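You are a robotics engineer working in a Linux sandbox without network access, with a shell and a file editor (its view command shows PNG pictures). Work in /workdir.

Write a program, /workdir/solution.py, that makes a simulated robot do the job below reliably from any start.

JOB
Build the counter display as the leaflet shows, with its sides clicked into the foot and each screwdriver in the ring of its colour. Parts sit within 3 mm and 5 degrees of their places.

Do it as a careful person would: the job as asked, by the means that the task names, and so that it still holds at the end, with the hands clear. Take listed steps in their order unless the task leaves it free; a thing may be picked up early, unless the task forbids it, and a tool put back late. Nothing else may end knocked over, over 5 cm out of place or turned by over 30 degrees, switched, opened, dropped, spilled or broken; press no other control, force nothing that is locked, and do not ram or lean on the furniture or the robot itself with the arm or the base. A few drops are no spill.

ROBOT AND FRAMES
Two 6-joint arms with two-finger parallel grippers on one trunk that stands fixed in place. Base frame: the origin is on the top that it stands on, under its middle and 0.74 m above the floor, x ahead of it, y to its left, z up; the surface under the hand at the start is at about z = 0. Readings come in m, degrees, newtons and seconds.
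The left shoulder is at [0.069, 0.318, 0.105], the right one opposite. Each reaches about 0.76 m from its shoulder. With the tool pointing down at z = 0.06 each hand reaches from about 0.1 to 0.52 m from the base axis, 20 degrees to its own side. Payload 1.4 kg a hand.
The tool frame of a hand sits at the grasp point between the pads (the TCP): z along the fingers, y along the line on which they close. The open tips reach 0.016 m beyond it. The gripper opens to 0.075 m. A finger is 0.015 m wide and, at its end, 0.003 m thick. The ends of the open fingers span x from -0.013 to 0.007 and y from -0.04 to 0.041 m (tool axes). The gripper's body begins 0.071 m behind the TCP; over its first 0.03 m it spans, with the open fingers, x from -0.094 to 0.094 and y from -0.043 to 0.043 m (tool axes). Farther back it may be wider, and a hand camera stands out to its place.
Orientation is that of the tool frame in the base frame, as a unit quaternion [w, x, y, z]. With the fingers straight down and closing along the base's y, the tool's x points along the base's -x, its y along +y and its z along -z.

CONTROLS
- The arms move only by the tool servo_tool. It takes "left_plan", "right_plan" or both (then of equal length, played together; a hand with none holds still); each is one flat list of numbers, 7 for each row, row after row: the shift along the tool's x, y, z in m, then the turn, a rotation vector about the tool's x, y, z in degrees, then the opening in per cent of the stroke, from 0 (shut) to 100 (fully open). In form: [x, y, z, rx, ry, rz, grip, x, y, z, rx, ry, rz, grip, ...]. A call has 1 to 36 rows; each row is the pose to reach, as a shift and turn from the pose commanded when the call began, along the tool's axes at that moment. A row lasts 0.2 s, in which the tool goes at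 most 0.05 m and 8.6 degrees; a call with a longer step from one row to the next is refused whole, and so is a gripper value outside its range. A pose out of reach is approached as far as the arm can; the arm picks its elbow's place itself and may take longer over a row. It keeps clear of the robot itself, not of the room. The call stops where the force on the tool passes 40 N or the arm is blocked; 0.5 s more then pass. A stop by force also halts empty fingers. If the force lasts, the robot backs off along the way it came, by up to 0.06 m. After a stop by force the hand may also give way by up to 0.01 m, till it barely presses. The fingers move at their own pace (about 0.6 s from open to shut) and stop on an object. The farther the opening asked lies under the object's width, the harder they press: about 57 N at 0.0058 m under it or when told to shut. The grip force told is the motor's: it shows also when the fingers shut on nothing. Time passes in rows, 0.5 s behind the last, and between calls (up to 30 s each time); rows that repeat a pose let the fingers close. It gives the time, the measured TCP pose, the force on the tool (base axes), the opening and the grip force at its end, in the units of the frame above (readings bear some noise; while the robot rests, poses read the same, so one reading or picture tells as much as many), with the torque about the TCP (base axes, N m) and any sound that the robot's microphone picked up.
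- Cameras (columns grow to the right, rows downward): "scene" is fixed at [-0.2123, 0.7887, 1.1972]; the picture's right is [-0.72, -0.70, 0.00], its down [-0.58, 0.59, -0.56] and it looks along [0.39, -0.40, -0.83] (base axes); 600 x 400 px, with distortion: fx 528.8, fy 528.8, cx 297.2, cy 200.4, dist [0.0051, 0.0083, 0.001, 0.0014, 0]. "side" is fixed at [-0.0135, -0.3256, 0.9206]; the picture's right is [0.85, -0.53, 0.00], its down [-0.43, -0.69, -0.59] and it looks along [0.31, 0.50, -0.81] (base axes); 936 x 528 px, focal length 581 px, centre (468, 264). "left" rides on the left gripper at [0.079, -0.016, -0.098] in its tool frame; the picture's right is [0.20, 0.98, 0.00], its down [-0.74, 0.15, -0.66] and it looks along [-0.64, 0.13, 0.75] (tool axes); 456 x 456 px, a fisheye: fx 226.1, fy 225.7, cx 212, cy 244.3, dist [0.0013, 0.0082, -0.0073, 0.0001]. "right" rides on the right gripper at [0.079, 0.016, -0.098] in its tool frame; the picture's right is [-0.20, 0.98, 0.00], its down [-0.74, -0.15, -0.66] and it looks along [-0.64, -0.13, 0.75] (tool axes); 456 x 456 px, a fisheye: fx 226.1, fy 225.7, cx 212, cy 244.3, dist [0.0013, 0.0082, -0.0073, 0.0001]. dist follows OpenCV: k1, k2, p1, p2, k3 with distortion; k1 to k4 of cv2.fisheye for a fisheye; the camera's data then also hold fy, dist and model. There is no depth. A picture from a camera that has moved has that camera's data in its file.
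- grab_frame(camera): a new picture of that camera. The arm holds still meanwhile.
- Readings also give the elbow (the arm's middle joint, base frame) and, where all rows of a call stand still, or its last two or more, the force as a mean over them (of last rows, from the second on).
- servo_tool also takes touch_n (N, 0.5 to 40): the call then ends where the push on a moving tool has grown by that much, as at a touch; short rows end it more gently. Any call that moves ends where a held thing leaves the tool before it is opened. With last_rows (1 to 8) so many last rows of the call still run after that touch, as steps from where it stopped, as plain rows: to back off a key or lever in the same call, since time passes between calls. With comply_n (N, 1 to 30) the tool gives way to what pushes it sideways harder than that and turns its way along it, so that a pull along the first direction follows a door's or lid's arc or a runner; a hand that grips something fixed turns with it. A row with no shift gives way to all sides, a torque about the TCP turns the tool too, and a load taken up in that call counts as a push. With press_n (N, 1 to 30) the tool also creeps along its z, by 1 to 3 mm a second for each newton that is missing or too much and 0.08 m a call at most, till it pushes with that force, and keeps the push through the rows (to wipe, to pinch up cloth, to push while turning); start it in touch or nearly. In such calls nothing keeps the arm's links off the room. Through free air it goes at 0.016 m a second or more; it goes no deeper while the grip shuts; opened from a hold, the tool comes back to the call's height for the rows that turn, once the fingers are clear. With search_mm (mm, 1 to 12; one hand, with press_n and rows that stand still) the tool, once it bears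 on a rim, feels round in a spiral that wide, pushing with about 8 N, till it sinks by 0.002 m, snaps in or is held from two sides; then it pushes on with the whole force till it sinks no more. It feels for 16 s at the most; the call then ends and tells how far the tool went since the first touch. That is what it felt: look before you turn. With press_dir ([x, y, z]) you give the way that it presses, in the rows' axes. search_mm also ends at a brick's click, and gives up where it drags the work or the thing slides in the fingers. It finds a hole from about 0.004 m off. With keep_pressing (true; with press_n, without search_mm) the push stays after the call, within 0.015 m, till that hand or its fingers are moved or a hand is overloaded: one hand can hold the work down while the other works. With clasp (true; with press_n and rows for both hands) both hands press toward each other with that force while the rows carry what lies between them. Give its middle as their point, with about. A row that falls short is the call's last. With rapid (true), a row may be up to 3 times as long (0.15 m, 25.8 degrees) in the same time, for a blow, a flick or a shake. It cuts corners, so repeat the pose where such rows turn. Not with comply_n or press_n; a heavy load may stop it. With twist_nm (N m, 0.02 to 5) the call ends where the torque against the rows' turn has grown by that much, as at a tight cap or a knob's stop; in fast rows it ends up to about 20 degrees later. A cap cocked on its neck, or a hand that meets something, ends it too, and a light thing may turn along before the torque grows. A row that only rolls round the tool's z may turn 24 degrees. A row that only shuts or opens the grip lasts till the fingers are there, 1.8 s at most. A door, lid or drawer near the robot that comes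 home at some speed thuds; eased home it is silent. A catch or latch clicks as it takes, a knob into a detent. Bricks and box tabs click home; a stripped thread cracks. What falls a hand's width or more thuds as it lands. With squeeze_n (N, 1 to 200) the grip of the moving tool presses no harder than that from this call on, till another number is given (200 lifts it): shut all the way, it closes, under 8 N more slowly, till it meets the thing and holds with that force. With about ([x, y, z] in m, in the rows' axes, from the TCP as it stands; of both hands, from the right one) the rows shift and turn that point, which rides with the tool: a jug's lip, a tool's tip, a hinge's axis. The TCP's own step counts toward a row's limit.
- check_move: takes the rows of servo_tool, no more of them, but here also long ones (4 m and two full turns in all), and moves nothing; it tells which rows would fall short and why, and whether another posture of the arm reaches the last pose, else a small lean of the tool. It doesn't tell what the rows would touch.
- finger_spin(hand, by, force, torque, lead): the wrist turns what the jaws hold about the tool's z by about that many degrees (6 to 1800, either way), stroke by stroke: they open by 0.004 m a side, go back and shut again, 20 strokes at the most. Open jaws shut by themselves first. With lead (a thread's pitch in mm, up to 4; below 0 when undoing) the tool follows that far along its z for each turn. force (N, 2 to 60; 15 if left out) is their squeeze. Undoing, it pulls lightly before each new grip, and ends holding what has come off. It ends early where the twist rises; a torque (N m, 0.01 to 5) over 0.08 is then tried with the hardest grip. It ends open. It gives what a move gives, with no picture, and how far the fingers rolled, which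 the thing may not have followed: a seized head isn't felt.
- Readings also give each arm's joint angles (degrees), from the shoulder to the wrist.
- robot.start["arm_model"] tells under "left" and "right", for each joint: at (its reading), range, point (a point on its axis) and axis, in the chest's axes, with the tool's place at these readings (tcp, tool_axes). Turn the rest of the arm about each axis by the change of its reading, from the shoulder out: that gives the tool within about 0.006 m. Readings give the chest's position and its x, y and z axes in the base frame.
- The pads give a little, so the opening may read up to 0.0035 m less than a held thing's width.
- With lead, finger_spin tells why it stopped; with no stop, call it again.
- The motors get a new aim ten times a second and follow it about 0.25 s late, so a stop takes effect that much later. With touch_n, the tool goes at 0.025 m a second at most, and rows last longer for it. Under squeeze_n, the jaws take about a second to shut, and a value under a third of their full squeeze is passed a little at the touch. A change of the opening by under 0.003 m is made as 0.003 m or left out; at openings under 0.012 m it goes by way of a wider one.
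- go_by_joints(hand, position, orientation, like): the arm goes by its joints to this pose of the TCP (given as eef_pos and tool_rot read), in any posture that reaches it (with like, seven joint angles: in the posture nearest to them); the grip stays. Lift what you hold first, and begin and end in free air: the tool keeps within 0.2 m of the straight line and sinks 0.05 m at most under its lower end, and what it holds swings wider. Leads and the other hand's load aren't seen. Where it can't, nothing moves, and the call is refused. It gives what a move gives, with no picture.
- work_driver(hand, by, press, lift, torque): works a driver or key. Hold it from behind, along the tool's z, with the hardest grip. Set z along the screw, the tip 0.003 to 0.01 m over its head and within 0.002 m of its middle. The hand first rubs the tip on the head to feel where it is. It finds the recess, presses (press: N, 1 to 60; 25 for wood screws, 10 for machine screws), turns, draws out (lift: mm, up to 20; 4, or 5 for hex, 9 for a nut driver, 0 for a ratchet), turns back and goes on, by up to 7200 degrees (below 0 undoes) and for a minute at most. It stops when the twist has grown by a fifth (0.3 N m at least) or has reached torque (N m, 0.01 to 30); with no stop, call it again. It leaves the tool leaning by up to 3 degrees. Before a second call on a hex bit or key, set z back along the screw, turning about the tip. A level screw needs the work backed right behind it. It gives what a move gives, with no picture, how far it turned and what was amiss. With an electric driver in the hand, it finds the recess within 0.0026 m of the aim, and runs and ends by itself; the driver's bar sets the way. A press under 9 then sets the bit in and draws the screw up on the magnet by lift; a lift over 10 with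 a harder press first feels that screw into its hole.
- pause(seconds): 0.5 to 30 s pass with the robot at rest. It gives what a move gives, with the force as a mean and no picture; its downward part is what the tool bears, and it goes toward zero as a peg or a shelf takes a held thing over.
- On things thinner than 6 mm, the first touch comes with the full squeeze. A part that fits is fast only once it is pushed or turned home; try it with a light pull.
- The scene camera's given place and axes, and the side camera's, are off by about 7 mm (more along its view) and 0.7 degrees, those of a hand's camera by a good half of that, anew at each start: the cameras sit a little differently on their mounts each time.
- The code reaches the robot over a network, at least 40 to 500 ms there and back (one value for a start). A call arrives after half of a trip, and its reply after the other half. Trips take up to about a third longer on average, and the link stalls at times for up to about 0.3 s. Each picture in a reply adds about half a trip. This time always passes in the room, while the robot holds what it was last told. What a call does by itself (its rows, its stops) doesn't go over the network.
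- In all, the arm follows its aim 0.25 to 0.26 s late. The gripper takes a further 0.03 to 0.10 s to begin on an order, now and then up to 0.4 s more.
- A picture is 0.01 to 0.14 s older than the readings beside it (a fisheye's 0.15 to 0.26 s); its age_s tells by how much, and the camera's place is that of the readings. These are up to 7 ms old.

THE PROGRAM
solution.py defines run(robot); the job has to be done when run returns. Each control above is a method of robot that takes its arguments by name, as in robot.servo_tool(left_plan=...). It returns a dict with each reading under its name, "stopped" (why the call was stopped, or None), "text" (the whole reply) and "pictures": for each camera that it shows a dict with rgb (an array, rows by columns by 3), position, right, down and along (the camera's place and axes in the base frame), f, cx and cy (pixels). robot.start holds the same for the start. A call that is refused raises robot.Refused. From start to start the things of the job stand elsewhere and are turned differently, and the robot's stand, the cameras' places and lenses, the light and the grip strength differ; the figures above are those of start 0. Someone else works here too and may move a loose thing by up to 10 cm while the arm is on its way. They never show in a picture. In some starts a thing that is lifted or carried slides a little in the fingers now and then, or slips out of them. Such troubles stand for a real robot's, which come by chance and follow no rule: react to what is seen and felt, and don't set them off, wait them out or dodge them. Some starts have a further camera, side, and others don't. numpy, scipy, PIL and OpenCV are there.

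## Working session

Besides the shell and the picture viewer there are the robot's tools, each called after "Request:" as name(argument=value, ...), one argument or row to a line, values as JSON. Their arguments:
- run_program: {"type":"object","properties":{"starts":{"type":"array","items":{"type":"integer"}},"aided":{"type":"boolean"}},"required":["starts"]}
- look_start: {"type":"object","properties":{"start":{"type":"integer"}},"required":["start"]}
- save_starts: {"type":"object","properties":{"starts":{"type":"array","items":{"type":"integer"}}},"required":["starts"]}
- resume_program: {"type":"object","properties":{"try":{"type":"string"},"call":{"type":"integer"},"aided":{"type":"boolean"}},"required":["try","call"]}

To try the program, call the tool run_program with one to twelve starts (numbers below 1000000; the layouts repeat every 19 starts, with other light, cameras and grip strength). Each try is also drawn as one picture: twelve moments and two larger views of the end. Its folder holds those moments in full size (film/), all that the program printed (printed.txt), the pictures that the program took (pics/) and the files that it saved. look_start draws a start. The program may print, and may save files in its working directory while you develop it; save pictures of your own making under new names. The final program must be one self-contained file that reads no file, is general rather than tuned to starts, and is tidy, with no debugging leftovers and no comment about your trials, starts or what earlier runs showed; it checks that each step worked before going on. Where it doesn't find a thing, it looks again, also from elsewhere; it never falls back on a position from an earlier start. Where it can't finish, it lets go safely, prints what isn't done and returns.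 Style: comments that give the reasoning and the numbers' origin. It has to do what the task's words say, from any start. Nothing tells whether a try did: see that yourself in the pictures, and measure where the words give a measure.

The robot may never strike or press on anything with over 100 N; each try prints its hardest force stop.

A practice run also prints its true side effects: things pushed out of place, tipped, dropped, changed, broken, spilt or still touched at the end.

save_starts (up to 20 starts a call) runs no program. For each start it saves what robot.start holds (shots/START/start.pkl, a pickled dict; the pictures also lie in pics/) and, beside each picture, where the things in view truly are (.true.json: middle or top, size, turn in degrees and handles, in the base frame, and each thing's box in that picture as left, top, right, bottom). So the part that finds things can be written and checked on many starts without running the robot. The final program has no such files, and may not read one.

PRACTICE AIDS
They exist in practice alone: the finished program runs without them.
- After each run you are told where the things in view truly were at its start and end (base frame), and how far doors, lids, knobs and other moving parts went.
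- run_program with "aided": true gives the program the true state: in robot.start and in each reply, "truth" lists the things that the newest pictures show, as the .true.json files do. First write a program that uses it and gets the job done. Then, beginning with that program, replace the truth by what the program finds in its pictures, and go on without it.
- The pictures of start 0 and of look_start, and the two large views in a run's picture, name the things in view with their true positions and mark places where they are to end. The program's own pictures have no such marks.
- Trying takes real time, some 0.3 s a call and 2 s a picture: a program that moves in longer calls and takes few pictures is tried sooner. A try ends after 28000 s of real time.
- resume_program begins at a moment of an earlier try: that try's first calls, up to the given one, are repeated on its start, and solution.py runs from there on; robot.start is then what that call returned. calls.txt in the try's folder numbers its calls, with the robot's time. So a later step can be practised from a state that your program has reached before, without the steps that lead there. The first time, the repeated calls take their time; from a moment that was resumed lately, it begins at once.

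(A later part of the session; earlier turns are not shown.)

```bash
cd /workdir; cat src/a_geometry.py; cat src/b_shapes.py
```

```text
import time

import cv2
import numpy as np
from scipy.spatial.transform import Rotation

MM = 0.001
HANDS = ("left", "right")


class Trouble(Exception):
    """A step did not work out; the text says what was seen or felt."""


# ---------------------------------------------------------------------------------------------
# Poses (4 x 4, m and degrees; most helpers also take stacks of them)
# ---------------------------------------------------------------------------------------------

def turn(axis, degrees):
    """Pose that turns about axis 0, 1 or 2."""
    angle = np.radians(degrees)
    i, j = (axis + 1) % 3, (axis + 2) % 3
    out = np.zeros(np.shape(angle) + (4, 4))
    out[..., 3, 3] = out[..., axis, axis] = 1
    out[..., i, i] = out[..., j, j] = np.cos(angle)
    out[..., j, i] = np.sin(angle)
    out[..., i, j] = -np.sin(angle)
    return out


def shift(x=0.0, y=0.0, z=0.0):
    offset = np.stack(np.broadcast_arrays(x, y, z), -1)
    out = np.zeros(offset.shape[:-1] + (4, 4)) + np.eye(4)
    out[..., :3, 3] = offset
    return out


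def inverse(pose):
    return np.linalg.inv(pose)


def carry(pose, points):
    """The points (n x 3) moved by the pose or by each pose of a stack."""
    return np.asarray(points, float) @ np.swapaxes(pose[..., :3, :3], -1, -2) + (
        pose[..., None, :3, 3] if np.ndim(points) > 1 else pose[..., :3, 3])


def from_step(step):
    """Pose from six numbers: shift (m) and rotation vector (rad)."""
    step = np.asarray(step, float)
    out = shift(step[..., 0], step[..., 1], step[..., 2])
    out[..., :3, :3] = Rotation.from_rotvec(step[..., 3:]).as_matrix()
    return out


def to_step(pose):
    return np.concatenate([pose[..., :3, 3], Rotation.from_matrix(pose[..., :3, :3]).as_rotvec()], -1)


def gap(a, b):
    """How far two poses lie apart: m and degrees."""
    step = to_step(inverse(a) @ b)
    return np.linalg.norm(step[..., :3], axis=-1), np.degrees(np.linalg.norm(step[..., 3:], axis=-1))


def between(a, b, shares):
    """Poses on the straight way from a to b."""
    return a @ from_step(np.multiply.outer(shares, to_step(inverse(a) @ b)))


def adjoint(pose):
    """Takes a small step (see from_step) in the pose's own axes to one in the outer axes."""
    out = np.zeros((6, 6))
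    out[:3, :3] = out[3:, 3:] = pose[:3, :3]
    out[:3, 3:] = np.cross(pose[:3, 3], pose[:3, :3].T).T
    return out


def heading(direction):
    return np.degrees(np.arctan2(direction[..., 1], direction[..., 0]))


def wrap(degrees):
    return (degrees + 180) % 360 - 180


def unit(vectors):
    return vectors / np.maximum(np.linalg.norm(vectors, axis=-1, keepdims=True), 1e-12)


def ramp(x, zero, one):
    return np.clip((x - zero) / (one - zero), 0, 1)


def grid(*axes):
    """All combinations of the given values, one flat array for each argument."""
    return [a.ravel() for a in np.meshgrid(*axes, indexing="ij")]


# ---------------------------------------------------------------------------------------------
# Kinematics. Lengths and ranges are those of robot.start["arm_model"] with its joints put upright.
# Joints: base yaw, shoulder, elbow, wrist pitch, wrist yaw, roll, in the same sense for both arms.
# ---------------------------------------------------------------------------------------------

SHOULDER_OUT, UPPER_ARM, FOREARM, FOREARM_RISE, WRIST = 0.02, 0.264, 0.245, 0.06, 0.074
WRIST_TO_TCP = shift(0.044, 0, 0.1663)
DOWN = turn(1, 180)
JOINT_LOW = np.array([-148.0, -88, 2, -88, -88, -118])
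JOINT_HIGH = np.array([148.0, 118, 175, 88, 88, 118])


def link_poses(base, q):
    """Poses of turret, upper arm, forearm, wrist and tool."""
    turret = base @ turn(2, q[..., 0])
    upper = turret @ shift(SHOULDER_OUT) @ turn(1, q[..., 1])
    fore = upper @ shift(z=UPPER_ARM) @ turn(1, q[..., 2] - 90)
    wrist = fore @ shift(FOREARM, 0, FOREARM_RISE) @ turn(1, q[..., 3] - 90)
    tool = wrist @ shift(z=-WRIST) @ turn(0, -q[..., 4]) @ DOWN @ turn(2, q[..., 5]) @ WRIST_TO_TCP
    return turret, upper, fore, wrist, tool


def solve_joints(base, tool):
    """Joint angles (elbow up) for a tool pose, and the degrees left to the nearest limit."""
    centre = (inverse(base) @ tool @ inverse(WRIST_TO_TCP))[..., :3, 3]
    yaw = heading(centre)
    along = (turn(2, -yaw) @ tool)[..., :3, 2]
    wrist_yaw = -np.degrees(np.arcsin(np.clip(along[..., 1], -1, 1)))
    pitch = (np.arctan2(along[..., 0], along[..., 2]) + 0.5) % (2 * np.pi) - 0.5
    radius = np.hypot(centre[..., 0], centre[..., 1])
    out = radius - SHOULDER_OUT - WRIST * np.sin(pitch)
    up = centre[..., 2] - WRIST * np.cos(pitch)
    fore = np.hypot(FOREARM, FOREARM_RISE)
    cosine = (out ** 2 + up ** 2 - UPPER_ARM ** 2 - fore ** 2) / (2 * UPPER_ARM * fore)
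    bend = np.arccos(np.clip(cosine, -1, 1))
    shoulder = np.degrees(np.arctan2(out, up) - np.arctan2(fore * np.sin(bend), UPPER_ARM + fore * np.cos(bend)))
    elbow = np.degrees(bend + np.arctan2(FOREARM_RISE, FOREARM))
    pitch = np.degrees(pitch)
    rest = inverse(turn(2, yaw) @ turn(1, pitch - 180) @ turn(0, -wrist_yaw) @ DOWN) @ tool
    q = np.stack([yaw, shoulder, elbow, pitch - shoulder - elbow, wrist_yaw, heading(rest[..., :3, 0])], -1)
    return q, np.where(cosine < 1, joint_room(q), -1.0)


def joint_room(q):
    """Degrees to the nearest limit. Postures near the singular ones (elbow stretched, wrist turned
    square, wrist over the base axis) count as limits: small tool moves need wide joint moves there."""
    room = np.minimum(q - JOINT_LOW, JOINT_HIGH - q).min(-1)
    shoulder, fore, pitch = np.radians(np.moveaxis(np.cumsum(q[..., 1:4], -1), -1, 0))
    radius = (SHOULDER_OUT + UPPER_ARM * np.sin(shoulder) + FOREARM * np.sin(fore)
              - FOREARM_RISE * np.cos(fore) + WRIST * np.sin(pitch))
    return np.minimum.reduce([room, (q[..., 2] - 25) / 2, 78 - np.abs(q[..., 4]), (radius - 0.09) * 300])


# ---------------------------------------------------------------------------------------------
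# Shapes, in mm. Outer sizes are the parts' own; details were measured in rectified close-ups.
# ---------------------------------------------------------------------------------------------

PURPLE, WOOD, RED, BLUE, YELLOW, GREEN, ORANGE, STEEL, BLACK, PAPER = range(10)
# Kinds of edge: between two faces, round a dark opening, and between two colours on one face.
RIM, OPENING, PRINT = range(3)


class Shape:
    """What the cameras and the planner know of a thing."""

    def __init__(self):
        self.edges = np.zeros((0, 15))   # point, tangent, the normals of both faces, colour, kind, slack
        self.probes = np.zeros((0, 5))   # point, colour, +1 where that colour must be and -1 where not
        self.boxes = np.zeros((0, 2, 3))  # middle, half size
        self.shrink = 0.6 * MM           # the boxes hide the thing's own edges only this far inside

    def edge(self, a, b, normal, other, colour, kind=RIM, spacing=4.0, slack=1.0):
        """Samples along a straight edge. For an opening or a print, `other` points away from the colour."""
        a, b = np.asarray(a, float), np.asarray(b, float)
        length = np.linalg.norm(b - a)
        count = max(1, int(length / spacing))
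        points = a + np.outer(np.linspace(0, 1, count + 2)[1:-1], b - a)
        rest = np.r_[(b - a) / length, unit(np.asarray(normal, float)), unit(np.asarray(other, float)), colour, kind, slack]
        self.edges = np.vstack([self.edges, np.c_[points * MM, np.tile(rest, (count, 1))]])

    def outline(self, corners, normal, colour, kind, spacing=4.0, hole=False):
        """A closed line on a face, anticlockwise about its normal; the colour lies outside a hole."""
        corners = np.asarray(corners, float)
        for a, b in zip(corners, np.roll(corners, -1, 0)):
            self.edge(a, b, normal, np.cross(b - a, normal) * (-1 if hole else 1), colour, kind, spacing)

    def prism(self, corners, depth, colour, spacing=4.0):
        """A flat part: corners of one face, anticlockwise about `depth`, which leads to the other."""
        corners, depth = np.asarray(corners, float), np.asarray(depth, float)
        outward = unit(np.cross(np.roll(corners, -1, 0) - corners, depth))
        for k, (a, b) in enumerate(zip(corners, np.roll(corners, -1, 0))):
            if np.linalg.norm(b - a) > 4:
                self.edge(a, b, -depth, outward[k], colour, spacing=spacing)
                self.edge(a + depth, b + depth, depth, outward[k], colour, spacing=spacing)
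            if np.cross(outward[k - 1], outward[k]) @ depth > 0:
                self.edge(a, a + depth, outward[k - 1], outward[k], colour, spacing=min(spacing, 3.0))

    def loft(self, profile, sides, colour, spacing=3.0):
        """A faceted round part about z from (z, radius) pairs, with corners on the y axis."""
        angles = np.radians(90 + 360 * np.arange(sides) / sides)
        spokes = np.c_[np.cos(angles), np.sin(angles), np.zeros(sides)]
        rings = [spokes * radius + [0, 0, z] for z, radius in profile]
        for low, high in zip(rings, rings[1:]):
            faces = np.cross(np.roll(low, -1, 0) - low, high - low)
            for k in range(sides):
                self.edge(low[k], high[k], faces[k - 1], faces[k], colour, spacing=spacing)
        return rings

    def box(self, low, high):
        low, high = np.array(low) * MM, np.array(high) * MM
        self.boxes = np.concatenate([self.boxes, [[(low + high) / 2, np.abs(high - low) / 2]]])

    def probe(self, x, y, z, colour, sign=1):
        points = np.stack(grid(x, y, z), -1) * MM
        self.probes = np.vstack([self.probes, np.c_[points, np.tile([colour, sign], (len(points), 1))]])

    def skin(self, spacing=0.012):
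        """Points all over the boxes, for the planner."""
        out = []
        for middle, half in self.boxes:
            axes = [np.linspace(-h, h, int(2 * h / spacing) + 2) for h in half]
            points = np.stack(grid(*axes), -1)
            out.append(middle + points[(np.abs(points) > half - 1e-6).sum(1) >= 2])
        return np.vstack(out)


def rectangle(half_x, half_y, z, y=0.0):
    return [(-half_x, y - half_y, z), (half_x, y - half_y, z), (half_x, y + half_y, z), (-half_x, y + half_y, z)]


def circle(radius, y, z, sides):
    """A polygon whose sides touch the circle at their middles, where the samples lie."""
    angles = np.linspace(0, 2 * np.pi, sides, endpoint=False)
    radius = radius / np.cos(np.pi / sides)
    return np.c_[radius * np.cos(angles), y + radius * np.sin(angles), np.full(sides, z)]


def board(half_x, half_y, height, colour, spacing):
    shape = Shape()
    shape.prism(rectangle(half_x, half_y, 0), (0, 0, height), colour, spacing)
    shape.box((-half_x, -half_y, 0), (half_x, half_y, height))
    return shape


# The display's axes: x to its back, y to the left as seen from the front, z up.
SIDE_Y, FOOT_TOP, RAIL_TOP = 110, 26, 14
TAB_DEPTH, TENON_HEIGHT, POST_TOP, FORK_X, FORK_BOTTOM = 19, 16, 170, 51, 136
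STEPS = {"three-hole rail": (12, 96), "two-hole rail": (-38, 48)}   # tenon's x, step's height on the side
# Ring colours and their y, as in the leaflet's view from above.
RINGS = {"three-hole rail": {RED: 72, BLUE: 0, YELLOW: -72}, "two-hole rail": {GREEN: 36, ORANGE: -36}}


def foot_shape():
    shape = board(66, 130, FOOT_TOP, PURPLE, 5)
    for y in (-SIDE_Y, SIDE_Y):
        shape.outline(rectangle(35.3, 4.9, FOOT_TOP, y), (0, 0, 1), PURPLE, OPENING, 2.5, hole=True)
    shape.probe(np.linspace(-58, 58, 5), [-123, -90, -45, 0, 45, 90, 123], FOOT_TOP, PURPLE)
    shape.probe([-80, 80], np.linspace(-120, 120, 7), FOOT_TOP / 2, PURPLE, -1)
    shape.probe(np.linspace(-55, 55, 4), [-144, 144], FOOT_TOP / 2, PURPLE, -1)
    return shape


def rail_shape(rings):
    shape = board(20, 128, RAIL_TOP, WOOD, 4)
    for y in (-SIDE_Y, SIDE_Y):
        shape.outline(rectangle(10.3, 4.9, RAIL_TOP, y), (0, 0, 1), WOOD, OPENING, 2.5, hole=True)
    for colour, y in rings.items():
        shape.outline(circle(18, y, RAIL_TOP, 28), (0, 0, 1), colour, PRINT)
        shape.outline(circle(5.5, y, RAIL_TOP, 8), (0, 0, 1), colour, PRINT, hole=True)
        shape.probe([-9, 9], [y - 9, y + 9], RAIL_TOP, colour)
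        shape.probe([-12, 12], y, RAIL_TOP, colour)
        shape.probe(0, [y - 12, y + 12], RAIL_TOP, colour)
        shape.probe([-12, 12], [y - 25, y + 25], RAIL_TOP, WOOD)
    shape.probe([-14, 14], [-122, -100, 100, 122], RAIL_TOP, WOOD)
    shape.probe([-32, 32], np.linspace(-120, 120, 7), RAIL_TOP / 2, WOOD, -1)
    shape.probe(0, [-140, 140], RAIL_TOP / 2, WOOD, -1)
    return shape


def side_shape():
    """The origin lies midway between the shoulders that sit on the foot."""
    def tenon(x, z):
        top = z + TENON_HEIGHT
        return [(x - 10, z), (x - 10, top - 2), (x - 8, top), (x + 8, top), (x + 10, top - 2), (x + 10, z)]

    profile = [(-62, 0), (-62, 48), *tenon(*STEPS["two-hole rail"]), (-14, 48), (-14, 96),
               *tenon(*STEPS["three-hole rail"]), (40, 96), (40, POST_TOP), (46, POST_TOP), (48, POST_TOP - 3),
               (48, FORK_BOTTOM), (54, FORK_BOTTOM), (54, POST_TOP - 3), (56, POST_TOP), (62, POST_TOP), (62, 0),
               (35, 0), (35, 3 - TAB_DEPTH), (32, -TAB_DEPTH), (-32, -TAB_DEPTH), (-35, 3 - TAB_DEPTH), (-35, 0)]
    shape = Shape()
    shape.prism([(x, -4.5, z) for x, z in profile], (0, 9, 0), WOOD, 3.5)
    for x0, x1, z0, z1 in [(-35, 35, -TAB_DEPTH, 0), (-62, 62, 0, 48), (-14, 62, 48, 96), (-48, -28, 48, 64),
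                           (2, 22, 96, 112), (40, 62, 96, POST_TOP)]:
        shape.box((x0, -4.5, z0), (x1, 4.5, z1))
    shape.probe([-56, -30, 0, 30, 56], 0, [8, 40], WOOD)
    shape.probe([-7, 25, 56], 0, [65, 90], WOOD)
    shape.probe([46, 56], 0, [110, 130], WOOD)
    shape.probe([44, 58], 0, [150, 165], WOOD)
    shape.probe(-38, 0, 57, WOOD)
    shape.probe(12, 0, 105, WOOD)
    for x, z in [(-72, 35), (-60, 62), (-38, 78), (-26, 90), (-10, 110), (12, 126), (28, 140), (28, 165),
                 (51, 182), (73, 165), (73, 130), (73, 95), (73, 60)]:
        shape.probe(x, 0, z, WOOD, -1)
    return shape


def sign_shape():
    """The origin lies at the middle of the lower edge. Both faces bear the same print."""
    shape = board(2.5, 130, 110, PURPLE, 5)
    shape.probe(0, np.linspace(-118, 118, 7), [22, 98], PURPLE)
    shape.probe(0, [-118, 118], [47, 72], PURPLE)
    shape.probe(0, np.linspace(-118, 118, 7), 120, PURPLE, -1)
    shape.probe(0, [-140, 140], [30, 60, 95], PURPLE, -1)
    return shape


def rest_shape():
    shape = board(138, 88, 25, WOOD, 6)
    shape.probe(np.linspace(-128, 128, 6), [-40, 35, 80], 25, WOOD)
    shape.probe([-152, 152], np.linspace(-75, 75, 4), 12, WOOD, -1)
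    shape.probe(np.linspace(-120, 120, 5), [-102, 102], 12, WOOD, -1)
    return shape


def driver_shape(colour, stubby):
    """z runs from the handle's front face toward its butt; lying on a flat, x is up."""
    if stubby:
        handle, butt, shaft, blade, radius = [(0, 10), (5, 14.4), (9, 14.4), (18, 11.5), (29, 14.4), (39, 14.4), (50, 11)], 56, 40, 13, 3.0
    else:
        handle, butt, shaft, blade, radius = [(0, 9.5), (6, 14.4), (12, 14.4), (30, 11), (52, 14.4), (93, 14.4)], 100, 100, 12, 2.75
    shape = Shape()
    shape.shaft, shape.butt, shape.shrink = shaft * MM, butt * MM, 5 * MM
    rings = shape.loft(handle, 6, colour)
    for k in range(6):
        for ring, inner, kind in ((rings[0], rings[1], RIM), (rings[-1], rings[-2], PRINT)):
            along = ring[k] - ring[k - 1]
            face = np.cross(along, (inner[k] - ring[k]) * (1 if kind == RIM else -1))
            shape.edge(ring[k - 1], ring[k], face, (0, 0, -1 if kind == RIM else 1), colour, kind, 3)
    shape.loft([(blade - shaft, radius), (0, radius)], 12, STEEL, 4)
    shape.loft([(1 - shaft, radius - 0.8), (blade - shaft, radius - 0.4)], 12, BLACK, 2)
    shape.box((-12.5, -14.4, 0), (12.5, 14.4, butt))
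    shape.box((-radius, -radius, -shaft), (radius, radius, 0))
    for z in np.linspace(6, butt - 13, 6):
        shape.probe(0, [-7, 7], z, colour)
        shape.probe(0, [-22, 22], z, colour, -1)
    shape.probe(0, [-7, 7], [-14, butt + 8], colour, -1)
    shape.probe(0, 0, [4 - shaft, 8 - shaft], BLACK)
    return shape


LEAFLET_LEAN = 26.8   # an A3 sheet (297 mm) that stands 265 mm high


def leaflet_shape():
    """The origin lies at the middle of the lower edge, z up the sheet, x into it."""
    shape = Shape()
    shape.outline([(0, 210, 1), (0, -210, 1), (0, -210, 297), (0, 210, 297)], (-1, 0, 0), PAPER, PRINT, 8)
    shape.box((0, -210, 0), (3, 210, 297))
    shape.probe(0, [-195, -10, 20, 195], [8, 40, 80], PAPER)
    shape.probe(0, np.linspace(-190, 190, 7), -14, PAPER, -1)
    shape.probe(0, [-224, 224], [10, 40], PAPER, -1)
    shape.probe(0, np.linspace(-155, -45, 5), 76, PURPLE)
    shape.probe(0, [-150, -50], 30, WOOD)
    shape.probe(0, np.linspace(-155, -45, 5), [7, 105], PURPLE, -1)
    return shape
```

View /workdir/start0/pics/000_side.png

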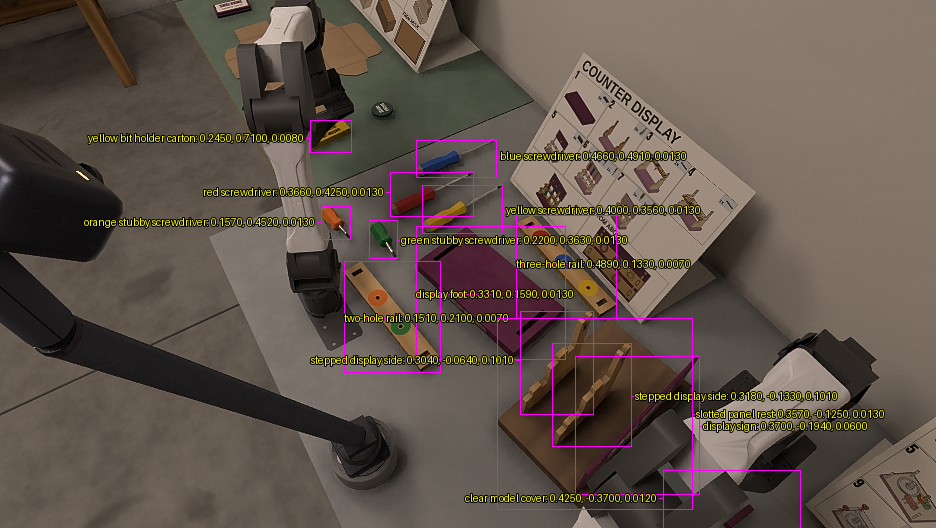

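View /workdir/start0/pics/000_scene.png

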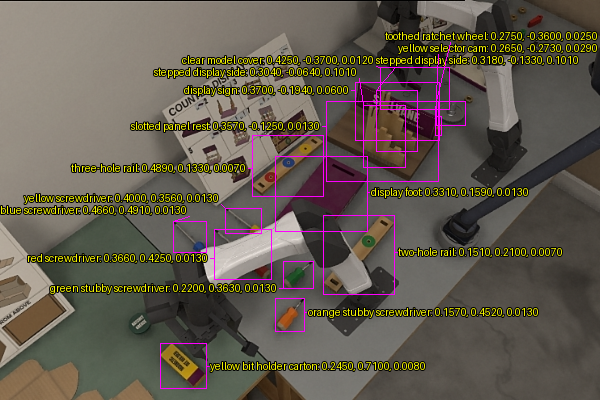

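```bash
cd /workdir; cat dev/base0.py; cat dev/fing.py; cat dev/vis0.py; cat dev/sheet.py; cat solution.py | tail -60
```

```text
import time, pickle
import numpy as np
import cv2
from scipy.spatial.transform import Rotation as Rot
np.set_printoptions(precision=4, suppress=True, linewidth=160)
def rx(a): return Rot.from_euler('x',a,degrees=True).as_matrix()
def ry(a): return Rot.from_euler('y',a,degrees=True).as_matrix()
def rz(a): return Rot.from_euler('z',a,degrees=True).as_matrix()
DOWN=np.diag([-1.,1,-1])
def pose(R,p):
    T=np.eye(4);T[:3,:3]=R;T[:3,3]=p;return T
def inv(T): return pose(T[:3,:3].T,-T[:3,:3].T@T[:3,3])
BASE={'left':np.array([.06,.3,.1051]),'right':np.array([.06,-.3,.1051])}
LO=np.array([-148,-88,2,-88,-88,-118.]);HI=np.array([148,118,175,88,88,118.])
def fk(h,a):
    R=rz(a[0]);p=BASE[h]+R@[.02,0,0]
    R=R@ry(a[1]);p=p+R@[0,0,.264]
    R=R@ry(a[2]-90);p=p+R@[.245,0,.06]
    R=R@ry(a[3]-90);p=p+R@[0,0,-.074]
    R=R@rx(-a[4])@DOWN@rz(a[5])
    return pose(R,p+R@[.044,0,.1663])
def ik(h,T):
    R=T[:3,:3];W=T[:3,3]-R@[.044,0,.1663]-BASE[h]
    a1=np.degrees(np.arctan2(W[1],W[0]));z=rz(-a1)@R[:,2]
    a5=-np.degrees(np.arcsin(z[1]));phi=np.arctan2(z[0],z[2])%(2*np.pi)
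    r=np.hypot(W[0],W[1])-.02-.074*np.sin(phi);hh=W[2]-.074*np.cos(phi)
    L1,L2=.264,np.hypot(.245,.06);c=(r*r+hh*hh-L1*L1-L2*L2)/(2*L1*L2)
    e=np.arccos(np.clip(c,-1,1));a2=np.degrees(np.arctan2(r,hh)-np.arctan2(L2*np.sin(e),L1+L2*np.cos(e)))
    a3=np.degrees(e+np.arctan2(.06,.245));a4=np.degrees(phi)-a2-a3
    M=(rz(a1)@ry(np.degrees(phi)-180)@rx(-a5)@DOWN).T@R
    a=np.array([a1,a2,a3,a4,a5,np.degrees(np.arctan2(M[1,0],M[0,0]))])
    return a,(c<1 and (a>LO).all() and (a<HI).all())
def to_read(h,a):
    s=-1 if h=='left' else 1
    return [s*a[0],a[1],0,a[2],a[3],90+s*a[4],s*a[5]]
def from_read(h,j):
    s=-1 if h=='left' else 1
    return np.array([s*j[0],j[1],j[3],j[4],s*(j[5]-90),s*j[6]])
def meas(r,h):
    q=r[h+'_tool_rot'];return pose(Rot.from_quat([q[1],q[2],q[3],q[0]]).as_matrix(),r[h+'_eef_pos'])
def quat(T):
    q=Rot.from_matrix(T[:3,:3]).as_quat();return [q[3],q[0],q[1],q[2]]
def tool(p,az=0,tilt=0,roll=0,lean=0): return pose(rz(az)@ry(-tilt)@rx(-lean)@DOWN@rz(roll),p)
def diff(A,B):
    return np.r_[(B[:3,3]-A[:3,3])*1000,np.degrees(Rot.from_matrix(B[:3,:3]@A[:3,:3].T).as_rotvec())]
from vis0 import *
import sys
from scipy.sparse import lil_matrix
MOUNT=np.eye(4);MOUNT[:3]=[[.2028,-.7386,-.643,.0785],[.9792,.153,.1332,-.0163],[0,-.6566,.7542,-.0978]]
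u,_,v=np.linalg.svd(MOUNT[:3,:3]);MOUNT[:3,:3]=u@v
Mi=np.diag([1,-1,1,1.]);MT={'left':MOUNT,'right':Mi@MOUNT@np.diag([-1,1,1,1.])}
log,fr,fing=pickle.load(open('runs/004_start0/log.pkl','rb'))
V=[];G={}
for s in range(38):
    st=pickle.load(open(f'shots/{s}/start.pkl','rb'))
    for h in MT: V.append((Pic(st['pictures'][h]),h,st[h+'_width'],G.setdefault((s,h),len(G))))
for r,g in fing:
    h=list(g['pictures'])[0]
    for _ in range(1): V.append((Pic(g['pictures'][h]),h,r[h+'_width'],G[(0,h)]))
def ray(p,h,X,Y):
    uv=np.array([50+(X+.5)/2.5-.5,180+(Y+.5)/2.5-.5]);x=(uv-[212,244.3])/[226.1,225.7];t=np.linalg.norm(x);d=np.r_[x/t*np.sin(t),np.cos(t)];return MT[h][:3,:3]@d
for n,a,b,sg in (('tipA',(267,59),(425,85),-1),('kinkA',(213,125),(398,158),-1),('c1A',(50,277),(293,312),-1),('c2A',(33,316),(283,345),-1),('tipB',(577,112),(434,85),1),('c1B',(742,335),(576,330),1),('c2B',(769,418),(596,437),1)):
    d1,d2=ray(0,'left',*a),ray(0,'left',*b);t=np.linalg.lstsq(np.c_[d1,-d2],[0,sg*.0375,0],rcond=None)[0];print(n,(MOUNT[:3,3]+t[1]*d2)*1000)
for r,g in log:
    h=list(g['pictures'])[0];V.append((Pic(g['pictures'][h]),h,r[h+'_width'],G[(0,h)]))
X0=np.array([[7,0,15.5],[7,1.8,15.5],[7,7,-12],[8,23,-52],[8,23.5,-59],[-5,0,15.5],[-30,0,-18],[-52,1,-42]],float)
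SEG=[(0,1,1,(0,0,1)),(1,2,6,(0,1,0)),(2,3,12,(0,1,0)),(3,4,2,(0,1,0)),(0,5,2,(0,-1,1)),(5,6,7,(0,-1,0)),(6,7,7,(0,-1,0))]
IA,IB,TT,NN,SI=[],[],[],[],[]
for k,(a,b,n,N) in enumerate(SEG):
    for t in np.linspace(0,1,n+2)[1:-1]: IA.append(a);IB.append(b);TT.append(t);NN.append(N);SI.append(k)
IA,IB,TT,NN,SI=map(np.array,(IA,IB,TT,NN,SI))
def pts(X,w):
    P=(X[IA]*(1-TT[:,None])+X[IB]*TT[:,None])/1000+[0,w/2,0];D=X[IB]-X[IA];D/=np.linalg.norm(D,axis=1)[:,None];m=[1,-1,1]
    return np.r_[P,P*m],np.r_[D,D*m],np.r_[NN,NN*m]
def meas_e(p,T,P,D,N,R):
    uv=p.proj(P,T);t=p.proj(P+D*1e-4,T)-uv;t/=np.linalg.norm(t,axis=1)[:,None]
    n=np.c_[-t[:,1],t[:,0]];n*=np.sign(((p.proj(P+N*1e-4,T)-uv)*n).sum(1))[:,None]
    s=np.arange(-R-3,R+3.01,.5);g=uv[:,None]+s[None,:,None]*n[:,None]
    c=sum(samp(p.im,g+k*t[:,None]) for k in (-.7,0,.7)).mean(2)/3
    Gd=cv2.GaussianBlur(c[:,2:]-c[:,:-2],(5,1),1.0)[:,5:-5]
    sc=Gd*(c[:,2:-10]<75)*(c[:,10:-2]>70)*np.exp(-.5*(s[6:-6]/R)**2);k=np.clip(sc.argmax(1),1,Gd.shape[1]-2);i=np.arange(len(k));ok=sc[i,k]>5
    for _ in range(2): k=np.clip(k+np.stack([Gd[i,k-1],Gd[i,k],Gd[i,k+1]]).argmax(0)-1,1,Gd.shape[1]-2)
    a,b,c=Gd[i,k-1],Gd[i,k],Gd[i,k+1];off=s[6:-6][k]+.5*np.clip(.5*(a-c)/np.minimum(a-2*b+c,-1e-6),-1,1)
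    return uv+off[:,None]*n,n,ok
ng=len(G);M=np.zeros((ng,6));X=X0.copy();S6=np.array([.0023]*3+[.0045]*3)
for it,R in enumerate((16,10,6,4,3,2.5,2,2)):
    obs=[]
    for p,h,w,g in V:
        q,n,ok=meas_e(p,MT[h]@twist(M[g]),*pts(X,w),R)
        if w<.04: ok&=np.r_[SI,SI]<4
        if w<.004: ok&=np.r_[SI,SI]>0
        obs.append((q,n,ok))
    for _ in range(3):
        H=np.zeros((24+6*ng,)*2);b=np.zeros(24+6*ng);RS=[]
        for (p,h,w,g),(q,n,ok) in zip(V,obs):
            f=lambda X,m:((p.proj(pts(X,w)[0],MT[h]@twist(m))-q)*n).sum(1)
            r=f(X,M[g]);J=np.zeros((len(r),30))
            for j in range(24): J[:,j]=(f(X+np.eye(24)[j].reshape(8,3)*.01,M[g])-r)/.01
            for j in range(6): J[:,24+j]=(f(X,M[g]+np.eye(6)[j]*1e-5)-r)/1e-5
            W=ok/(1+(r/(R/4))**2)/.6**2*(.1 if w>.07 and g<2 else 1 if g>=2 else 8);ix=np.r_[0:24,24+6*g:30+6*g];H[np.ix_(ix,ix)]+=J.T@(J*W[:,None]);b[ix]+=J.T@(W*r);RS.append(np.where(ok,r,np.nan))
        sx=np.full((8,3),3.);sx[[0,5],1]=.02
        if it<2: sx*=.1
        pr=np.r_[1/sx.ravel()**2,np.tile(1/S6**2,ng)];d=np.linalg.solve(H+np.diag(pr),-b-pr*np.r_[(X-X0).ravel(),M.ravel()])
        X+=d[:24].reshape(8,3);M+=d[24:].reshape(-1,6)
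RS=np.array(RS);print(X.round(2));print(np.nanmedian(np.abs(RS)),M.mean(0)*1000,M.std(0)*1000)
print(np.nanmedian(RS[:76:2],0).round(1));print(np.nanmedian(RS[1:76:2],0).round(1))
print('per picture',np.nanmean(RS[88:114,1:19],1).round(2))
print('open',[np.nanmedian(np.abs(r)).round(2) for r in RS[76:88]])
from base0 import *
from scipy.optimize import least_squares
def apply(T,P): return np.asarray(P,float)@T[:3,:3].T+T[:3,3]
def twist(x): return pose(Rot.from_rotvec(x[3:]).as_matrix(),x[:3])
class Pic:
    def __init__(s,p):
        s.p=p;s.rgb=p['rgb'];s.im=p['rgb'].astype(np.float32)
        R=np.array([p['right'],p['down'],p['along']]).T;u,_,v=np.linalg.svd(R)
        s.T0=pose(u@v,p['position']);s.T=s.T0.copy()
    def pc(s,Q):
        p=s.p;k=p.get('dist',np.zeros(5))
        if p.get('model')=='fisheye':
            r=np.hypot(Q[...,0],Q[...,1])+1e-12;t=np.arctan2(r,Q[...,2]);t2=t*t
            g=t*(1+t2*(k[0]+t2*(k[1]+t2*(k[2]+t2*k[3]))))/r;x,y=Q[...,0]*g,Q[...,1]*g
        else:
            a,b=Q[...,0]/Q[...,2],Q[...,1]/Q[...,2];r2=a*a+b*b;g=1+r2*(k[0]+r2*(k[1]+r2*k[4]))
            x=a*g+2*k[2]*a*b+k[3]*(r2+2*a*a);y=b*g+k[2]*(r2+2*b*b)+2*k[3]*a*b
        return np.stack([p['f']*x+p['cx'],p.get('fy',p['f'])*y+p['cy']],-1)
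    def proj(s,P,T=None): return s.pc(apply(inv(s.T if T is None else T),P))
    def rect(s,O,U,V,ur,vr,res=.00025):
        u=np.arange(ur[0],ur[1],res);v=np.arange(vr[1],vr[0],-res)
        P=np.array(O)+u[None,:,None]*np.array(U)+v[:,None,None]*np.array(V)
        uv=s.proj(P).astype(np.float32)
        return cv2.remap(s.rgb,uv[...,0],uv[...,1],cv2.INTER_CUBIC)
def samp(im,uv):
    sh=uv.shape[:-1];uv=uv.reshape(sh[0],-1,2).astype(np.float32)
    o=cv2.remap(im,uv[...,0],uv[...,1],cv2.INTER_LINEAR,borderMode=cv2.BORDER_REPLICATE)
    return o.reshape(sh+im.shape[2:])
def classes(im):
    h=cv2.cvtColor(cv2.GaussianBlur(im,(0,0),.6)/255,cv2.COLOR_RGB2HSV);H,S,V=h[...,0],h[...,1],h[...,2]
    up=lambda x,a,b:np.clip((x-a)/(b-a),0,1)
    hue=lambda c,w:up(np.abs((H-c+180)%360-180),w*1.5,w)
    return dict(purple=hue(325,22)*up(S,.15,.35)*up(V,.04,.1),wood=hue(34,12)*up(S,.2,.36)*up(V,.1,.2),dark=up(V,.34,.26)*up(S,.3,.2))
def box_sil(T,lo,hi,cam,step=.004):
    """silhouette samples of a box: points, tangents, outward hints"""
    lo,hi=np.array(lo),np.array(hi);c=apply(inv(T),cam);P=[];D=[];N=[]
    for a in range(3):
        b,d=(a+1)%3,(a+2)%3
        for sb in (0,1):
            for sd in (0,1):
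                p=np.zeros(3);p[b]=(lo,hi)[sb][b];p[d]=(lo,hi)[sd][d]
                f1=(c[b]-p[b])*(2*sb-1)>0;f2=(c[d]-p[d])*(2*sd-1)>0
                if f1==f2: continue
                if (b==2 and sb==0) or (d==2 and sd==0): w=.3
                else: w=1
                n=np.zeros(3);n[b]=2*sb-1;n[d]=2*sd-1
                for t in np.arange(lo[a]+.003,hi[a]-.002,step):
                    p=p.copy();p[a]=t;P.append(p);D.append(np.eye(3)[a]);N.append(n*w)
    return apply(T,P),np.array(D)@T[:3,:3].T,np.array(N)@T[:3,:3].T
def measure(pic,cm,P,D,N,R,T=None):
    uv=pic.proj(P,T);t=pic.proj(P+D*1e-4,T)-uv;t/=np.linalg.norm(t,axis=1)[:,None]
    n=np.c_[-t[:,1],t[:,0]];n*=np.sign(((pic.proj(P+N*1e-4,T)-uv)*n).sum(1))[:,None]
    s=np.arange(-R-3,R+3.01,.5);g=uv[:,None]+s[None,:,None]*n[:,None]
    c=sum(samp(pic.im,g+k*t[:,None]) for k in (-1,0,1))/3;m=samp(cm,g);dk=samp(pic.cl['dark'],g)
    G=np.linalg.norm(c[:,2:]-c[:,:-2],axis=2);G=cv2.GaussianBlur(G,(5,1),1.0)[:,5:-5]
    sc=np.sqrt(G)*np.clip(m[:,2:-10]-m[:,10:-2],0,1)*(1-dk[:,12:])*np.exp(-.5*(s[6:-6]/R)**2)
    k=sc.argmax(1);i=np.arange(len(k));ok=sc[i,k]>1
    for _ in range(3):
        k=np.clip(k,1,G.shape[1]-2);k=k+np.stack([G[i,k-1],G[i,k],G[i,k+1]]).argmax(0)-1
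    k=np.clip(k,1,G.shape[1]-2);a,b,c=G[i,k-1],G[i,k],G[i,k+1]
    off=s[6:-6][k]+.5*np.clip(.5*(a-c)/np.minimum(a-2*b+c,-1e-6),-1,1)
    q=uv+off[:,None]*n;ok&=(np.linalg.norm(q-228,axis=1)<235)&(q.min(1)>3)&(q.max(1)<452)
    return q,n,ok
def fitcam(pic,objs,ranges=(30,15,8,4,2.5,2.5)):
    pic.cl=classes(pic.im)
    for R in ranges:
        A=[]
        for T,lo,hi,c in objs:
            P,D,N=box_sil(T,lo,hi,pic.T[:3,3]);q,n,ok=measure(pic,pic.cl[c],P,D,N,R);A.append((P[ok],q[ok],n[ok],np.linalg.norm(N[ok],axis=1)))
        P,q,n,w=[np.concatenate(x) for x in zip(*A)]
        f=lambda x:np.r_[w*((pic.proj(P,pic.T0@twist(x))-q)*n).sum(1),x[:3]/.02,x[3:]/.1]
        E=inv(pic.T0)@pic.T;x0=np.r_[E[:3,3],Rot.from_matrix(E[:3,:3]).as_rotvec()]
        o=least_squares(f,x0,loss='cauchy',f_scale=R/6,x_scale=[.01]*3+[.05]*3);pic.T=pic.T0@twist(o.x)
    pic.q=q;return len(P),np.median(np.abs(o.fun))
import sys,glob,cv2,numpy as np
def sheet(ims,cols,out,scale=1,gamma=.8,rot=True):
    o=[]
    for im in ims:
        if rot: im=im[::-1,::-1]
        im=(255*(im/255.)**gamma).astype('uint8')
        o.append(cv2.resize(im,None,fx=scale,fy=scale,interpolation=cv2.INTER_CUBIC))
    while len(o)%cols:o.append(o[0]*0)
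    cv2.imwrite(out,np.vstack([np.hstack(o[i:i+cols]) for i in range(0,len(o),cols)]))
def rx(a): return Rot.from_euler('x',a,degrees=True).as_matrix()
def ry(a): return Rot.from_euler('y',a,degrees=True).as_matrix()
def rz(a): return Rot.from_euler('z',a,degrees=True).as_matrix()
DOWN=np.diag([-1.,1,-1])
def pose(R,p):
    T=np.eye(4);T[:3,:3]=R;T[:3,3]=p;return T
def inv(T): return pose(T[:3,:3].T,-T[:3,:3].T@T[:3,3])
BASE={'left':np.array([.06,.3,.1051]),'right':np.array([.06,-.3,.1051])}
LO=np.array([-148,-88,2,-88,-88,-118.]);HI=np.array([148,118,175,88,88,118.])
def fk(h,a):
    R=rz(a[0]);p=BASE[h]+R@[.02,0,0]
    R=R@ry(a[1]);p=p+R@[0,0,.264]
    R=R@ry(a[2]-90);p=p+R@[.245,0,.06]
    R=R@ry(a[3]-90);p=p+R@[0,0,-.074]
    R=R@rx(-a[4])@DOWN@rz(a[5])
    return pose(R,p+R@[.044,0,.1663])
def ik(h,T):
    R=T[:3,:3];W=T[:3,3]-R@[.044,0,.1663]-BASE[h]
    a1=np.degrees(np.arctan2(W[1],W[0]));z=rz(-a1)@R[:,2]
    a5=-np.degrees(np.arcsin(z[1]));phi=np.arctan2(z[0],z[2])%(2*np.pi)
    r=np.hypot(W[0],W[1])-.02-.074*np.sin(phi);hh=W[2]-.074*np.cos(phi)
    L1,L2=.264,np.hypot(.245,.06);c=(r*r+hh*hh-L1*L1-L2*L2)/(2*L1*L2)
    e=np.arccos(np.clip(c,-1,1));a2=np.degrees(np.arctan2(r,hh)-np.arctan2(L2*np.sin(e),L1+L2*np.cos(e)))
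    a3=np.degrees(e+np.arctan2(.06,.245));a4=np.degrees(phi)-a2-a3
    M=(rz(a1)@ry(np.degrees(phi)-180)@rx(-a5)@DOWN).T@R
    a=np.array([a1,a2,a3,a4,a5,np.degrees(np.arctan2(M[1,0],M[0,0]))])
    return a,(c<1 and (a>LO).all() and (a<HI).all())
def to_read(h,a):
    s=-1 if h=='left' else 1
    return [s*a[0],a[1],0,a[2],a[3],90+s*a[4],s*a[5]]
def from_read(h,j):
    s=-1 if h=='left' else 1
    return np.array([s*j[0],j[1],j[3],j[4],s*(j[5]-90),s*j[6]])
def meas(r,h):
    q=r[h+'_tool_rot'];return pose(Rot.from_quat([q[1],q[2],q[3],q[0]]).as_matrix(),r[h+'_eef_pos'])
def quat(T):
    q=Rot.from_matrix(T[:3,:3]).as_quat();return [q[3],q[0],q[1],q[2]]
def tool(p,az=0,tilt=0,roll=0,lean=0): return pose(rz(az)@ry(-tilt)@rx(-lean)@DOWN@rz(roll),p)
def diff(A,B):
    return np.r_[(B[:3,3]-A[:3,3])*1000,np.degrees(Rot.from_matrix(B[:3,:3]@A[:3,:3].T).as_rotvec())]
def run(robot):
    log=[]
    def go(h,T):
        a,ok=ik(h,T)
        if not ok: print('noik',h,a);return
        try: r=robot.go_by_joints(hand=h,position=list(T[:3,3]),orientation=quat(T),like=to_read(h,a))
        except robot.Refused as e: print('refused',e); return
        if r['stopped']: print(r['stopped'])
    def shot():
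        r=robot.pause(seconds=.5);log.append((r,robot.grab_frame(camera='right'),robot.grab_frame(camera='scene'),robot.grab_frame(camera='side')))
    go('left',tool([.42,.3,.3],0,70));go('right',tool([.4,-.3,.3],0,70))
    go('left',tool([.46,.12,.40],0,90))
    go('right',tool([.38,-.06,.47],80,95));shot()
    go('left',tool([.46,.12,.40],0,90,90));shot()
    go('left',tool([.46,.12,.40],0,90,-90));shot()
    go('left',tool([.42,.05,.38],-80,90,0));shot()
    robot.servo_tool(left_plan=[0,0,0,0,0,0,0]*4)
    go('left',tool([.46,.12,.40],0,90,90));shot()
    go('left',tool([.46,.12,.40],0,90,0));shot()
    pickle.dump(log,open('log.pkl','wb'))
```

```bash
cd /workdir
python3 -c "
import pickle,numpy as np,json
st=pickle.load(open('shots/3/start.pkl','rb'))
for k,v in st.items():
    if k=='pictures':
        for c,p in v.items(): print(c,{a:b for a,b in p.items() if a!='rgb'})
    elif k not in('text','arm_model'): print(k,v)
import glob
f=glob.glob('shots/3/pics/*scene*.true.json')[0]
d=json.load(open(f));print(type(d));print(json.dumps(d)[:1500])
log,fr,fing=pickle.load(open('runs/004_start0/log.pkl','rb'))
print({k:v for k,v in log[3][0].items() if k not in ('truth',)})
print(log[3][1].keys(), log[3][1]['truth'][:2])
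"

```

```text
stopped None
time 0.0
left_eef_pos [0.1581, 0.5411, 0.1249]
left_tool_rot [-0.005, -0.001, 1.0, 0.006]
left_force [0.8, 0.0, -0.2]
left_moment [0.0, -0.01, 0.02]
left_width 0.075
left_grasp_force 0.1
left_joint angles [-59.0, 1.4, 0.0, 103.3, 75.0, 90.9, -58.9]
left_elbow [0.074, 0.3232, 0.3689]
right_eef_pos [0.3971, -0.2963, 0.1256]
right_tool_rot [-0.018, 0.001, 1.0, 0.003]
right_force [1.2, -0.5, 0.9]
right_moment [0.03, 0.05, 0.03]
right_width 0.075
right_grasp_force 0.1
right_joint angles [0.4, 26.6, 0.0, 71.8, 83.5, 89.6, 0.5]
right_elbow [0.1977, -0.2989, 0.3409]
chest position [-0.0001, 0.0, 0.1049]
chest axes [[1.0, 0.0, 0.0], [0.0, 1.0, 0.0], [0.0, 0.0, 1.0]]
scene {'position': array([-0.3193, -0.5438,  1.1229]), 'right': array([ 0.6861, -0.7275,  0.    ]), 'down': array([-0.5303, -0.5001, -0.6846]), 'along': array([ 0.4981,  0.4697, -0.7289]), 'f': 528.8, 'cx': 297.2, 'cy': 200.4, 'fy': 528.8, 'dist': array([0.0051, 0.0083, 0.001 , 0.0014, 0.    ]), 'model': 'radial', 'age_s': 0.031}
right {'position': array([ 0.321 , -0.2795,  0.2269]), 'right': array([ 0.2047,  0.9788, -0.0014]), 'down': array([ 0.7607, -0.1581,  0.6295]), 'along': array([ 0.616, -0.13 , -0.777]), 'f': 226.1, 'cx': 212.0, 'cy': 244.3, 'fy': 225.7, 'dist': array([ 0.0013,  0.0082, -0.0073,  0.0001]), 'model': 'fisheye', 'age_s': 0.215}
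left {'position': array([0.0817, 0.5232, 0.2229]), 'right': array([-0.2038,  0.9789,  0.0138]), 'down': array([0.7451, 0.146 , 0.6508]), 'along': array([ 0.6351,  0.1429, -0.7592]), 'f': 226.1, 'cx': 212.0, 'cy': 244.3, 'fy': 225.7, 'dist': array([ 0.0013,  0.0082, -0.0073,  0.0001]), 'model': 'fisheye', 'age_s': 0.205}
side {'position': array([-0.1376,  0.9112,  1.1224]), 'right': array([-0.8255, -0.5644,  0.    ]), 'down': array([-0.4449,  0.6507, -0.6154]), 'along': array([ 0.3473, -0.508 , -0.7882]), 'f': 725.3, 'cx': 468.0, 'cy': 264.0, 'age_s': 0.044}
<class 'dict'>
{"time_s": 0.0, "things": [{"name": "display foot", "centre": [0.351, 0.159, 0.013], "size": [0.26, 0.132, 0.026], "yaw": -95.0, "tilt": 0, "foot_top_z": [0.0, 0.026], "box": [230, 179, 327, 260]}, {"name": "display sign", "centre": [0.288, -0.156, 0.06], "size": [0.26, 0.005, 0.11], "yaw": 1.0, "tilt": 0, "foot_top_z": [0.005, 0.115], "box": [317, 261, 367, 331]}, {"name": "green stubby screwdriver", "centre": [0.223, 0.362, 0.013], "size": [0.029, 0.025, 0.096], "yaw": -3.0, "tilt": 90, "foot_top_z": [0.0, 0.025], "box": [182, 194, 206, 215]}, {"name": "orange stubby screwdriver", "centre": [0.197, 0.488, 0.013], "size": [0.029, 0.025, 0.096], "yaw": 36.0, "tilt": 90, "foot_top_z": [0.0, 0.025], "box": [154, 183, 176, 194]}, {"name": "two-hole rail", "centre": [0.162, 0.228, 0.007], "size": [0.256, 0.04, 0.014], "yaw": 88.0, "tilt": 0, "foot_top_z": [0.0, 0.014], "box": [175, 214, 247, 279]}, {"name": "red screwdriver", "centre": [0.365, 0.433, 0.013], "size": [0.029, 0.025, 0.2], "yaw": 90.0, "tilt": 90, "foot_top_z": [0.0, 0.025], "box": [189, 152, 241, 189]}, {"name": "blue screwdriver", "centre": [0.44, 0.514, 0.013], "size": [0.029, 0.025, 0.2], "yaw": 87.0, "tilt": 90, "foot_top_z": [0.0, 0.025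], "box": [190, 130, 242, 163]}, {"name": "yellow screwdriver", "centre": [0.388, 0.38, 0.013], "size": [0.029, 0.025, 0.2], "yaw": 87.0, "tilt": 90, "foot_top_z": [0.0, 0.025], "box": [205, 156, 258, 192]}, {"name": "three-hole rail", "centre": [0.465, 0.165, 0.007], "size": [0
{'stopped': None, 'text': 'time: 160.4\nleft_eef_pos: [0.3338, 0.3369, 0.2288]\nleft_tool_rot: [0.194, 0.173, 0.963, -0.074]\nleft_force: [0.2, -0.8, -0.7]\nleft_mean force: [0.06, -0.43, -1.25]\nleft_moment: [0.04, -0.02, -0.02]\nleft_width: 0.0746\nleft_grasp_force: 0.1\nleft_joint angles: [-12.9, -3.0, 0.0, 83.4, 81.8, 73.7, -30.7]\nleft_elbow: [0.066, 0.3007, 0.3691]\nright_eef_pos: [0.38, -0.32, 0.2702]\nright_tool_rot: [0.423, -0.001, 0.906, -0.001]\nright_force: [0.5, -0.2, 0.2]\nright_mean force: [-0.07, 0.01, 0.08]\nright_moment: [0.01, 0.02, -0.01]\nright_width: 0.075\nright_grasp_force: 0.0\nright_joint angles: [-5.1, -18.8, 0.0, 98.4, 50.5, 86.2, -3.4]\nright_elbow: [-0.005, -0.294, 0.3549]\nchest position: [-0.0, -0.0, 0.1051]\nchest axes: [[1.0, 0.0, 0.0], [0.0, 1.0, 0.0], [0.0, 0.0, 1.0]]', 'time': 160.4, 'left_eef_pos': [0.3338, 0.3369, 0.2288], 'left_tool_rot': [0.194, 0.173, 0.963, -0.074], 'left_force': [0.2, -0.8, -0.7], 'left_mean force': [0.06, -0.43, -1.25], 'left_moment': [0.04, -0.02, -0.02], 'left_width': 0.0746, 'left_grasp_force': 0.1, 'left_joint angles': [-12.9, -3.0, 0.0, 83.4, 81.8, 73.7, -30.7], 'left_elbow': [0.066, 0.3007, 0.3691], 'right_eef_pos': [0.38, -0.32, 0.2702], 'right_tool_rot': [0.423, -0.001, 0.906, -0.001], 'right_force': [0.5, -0.2, 0.2], 'right_mean force': [-0.07, 0.01, 0.08], 'right_moment': [0.01, 0.02, -0.01], 'right_width': 0.075, 'right_grasp_force': 0.0, 'right_joint angles': [-5.1, -18.8, 0.0, 98.4, 50.5, 86.2, -3.4], 'right_elbow': [-0.005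, -0.294, 0.3549], 'chest position': [-0.0, -0.0, 0.1051], 'chest axes': [[1.0, 0.0, 0.0], [0.0, 1.0, 0.0], [0.0, 0.0, 1.0]], 'pictures': {}}Traceback (most recent call last):
  File "<string>", line 13, in <module>
    print(log[3][1].keys(), log[3][1]['truth'][:2])
                            ~~~~~~~~~^^^^^^^^^
KeyError: 'truth'
```

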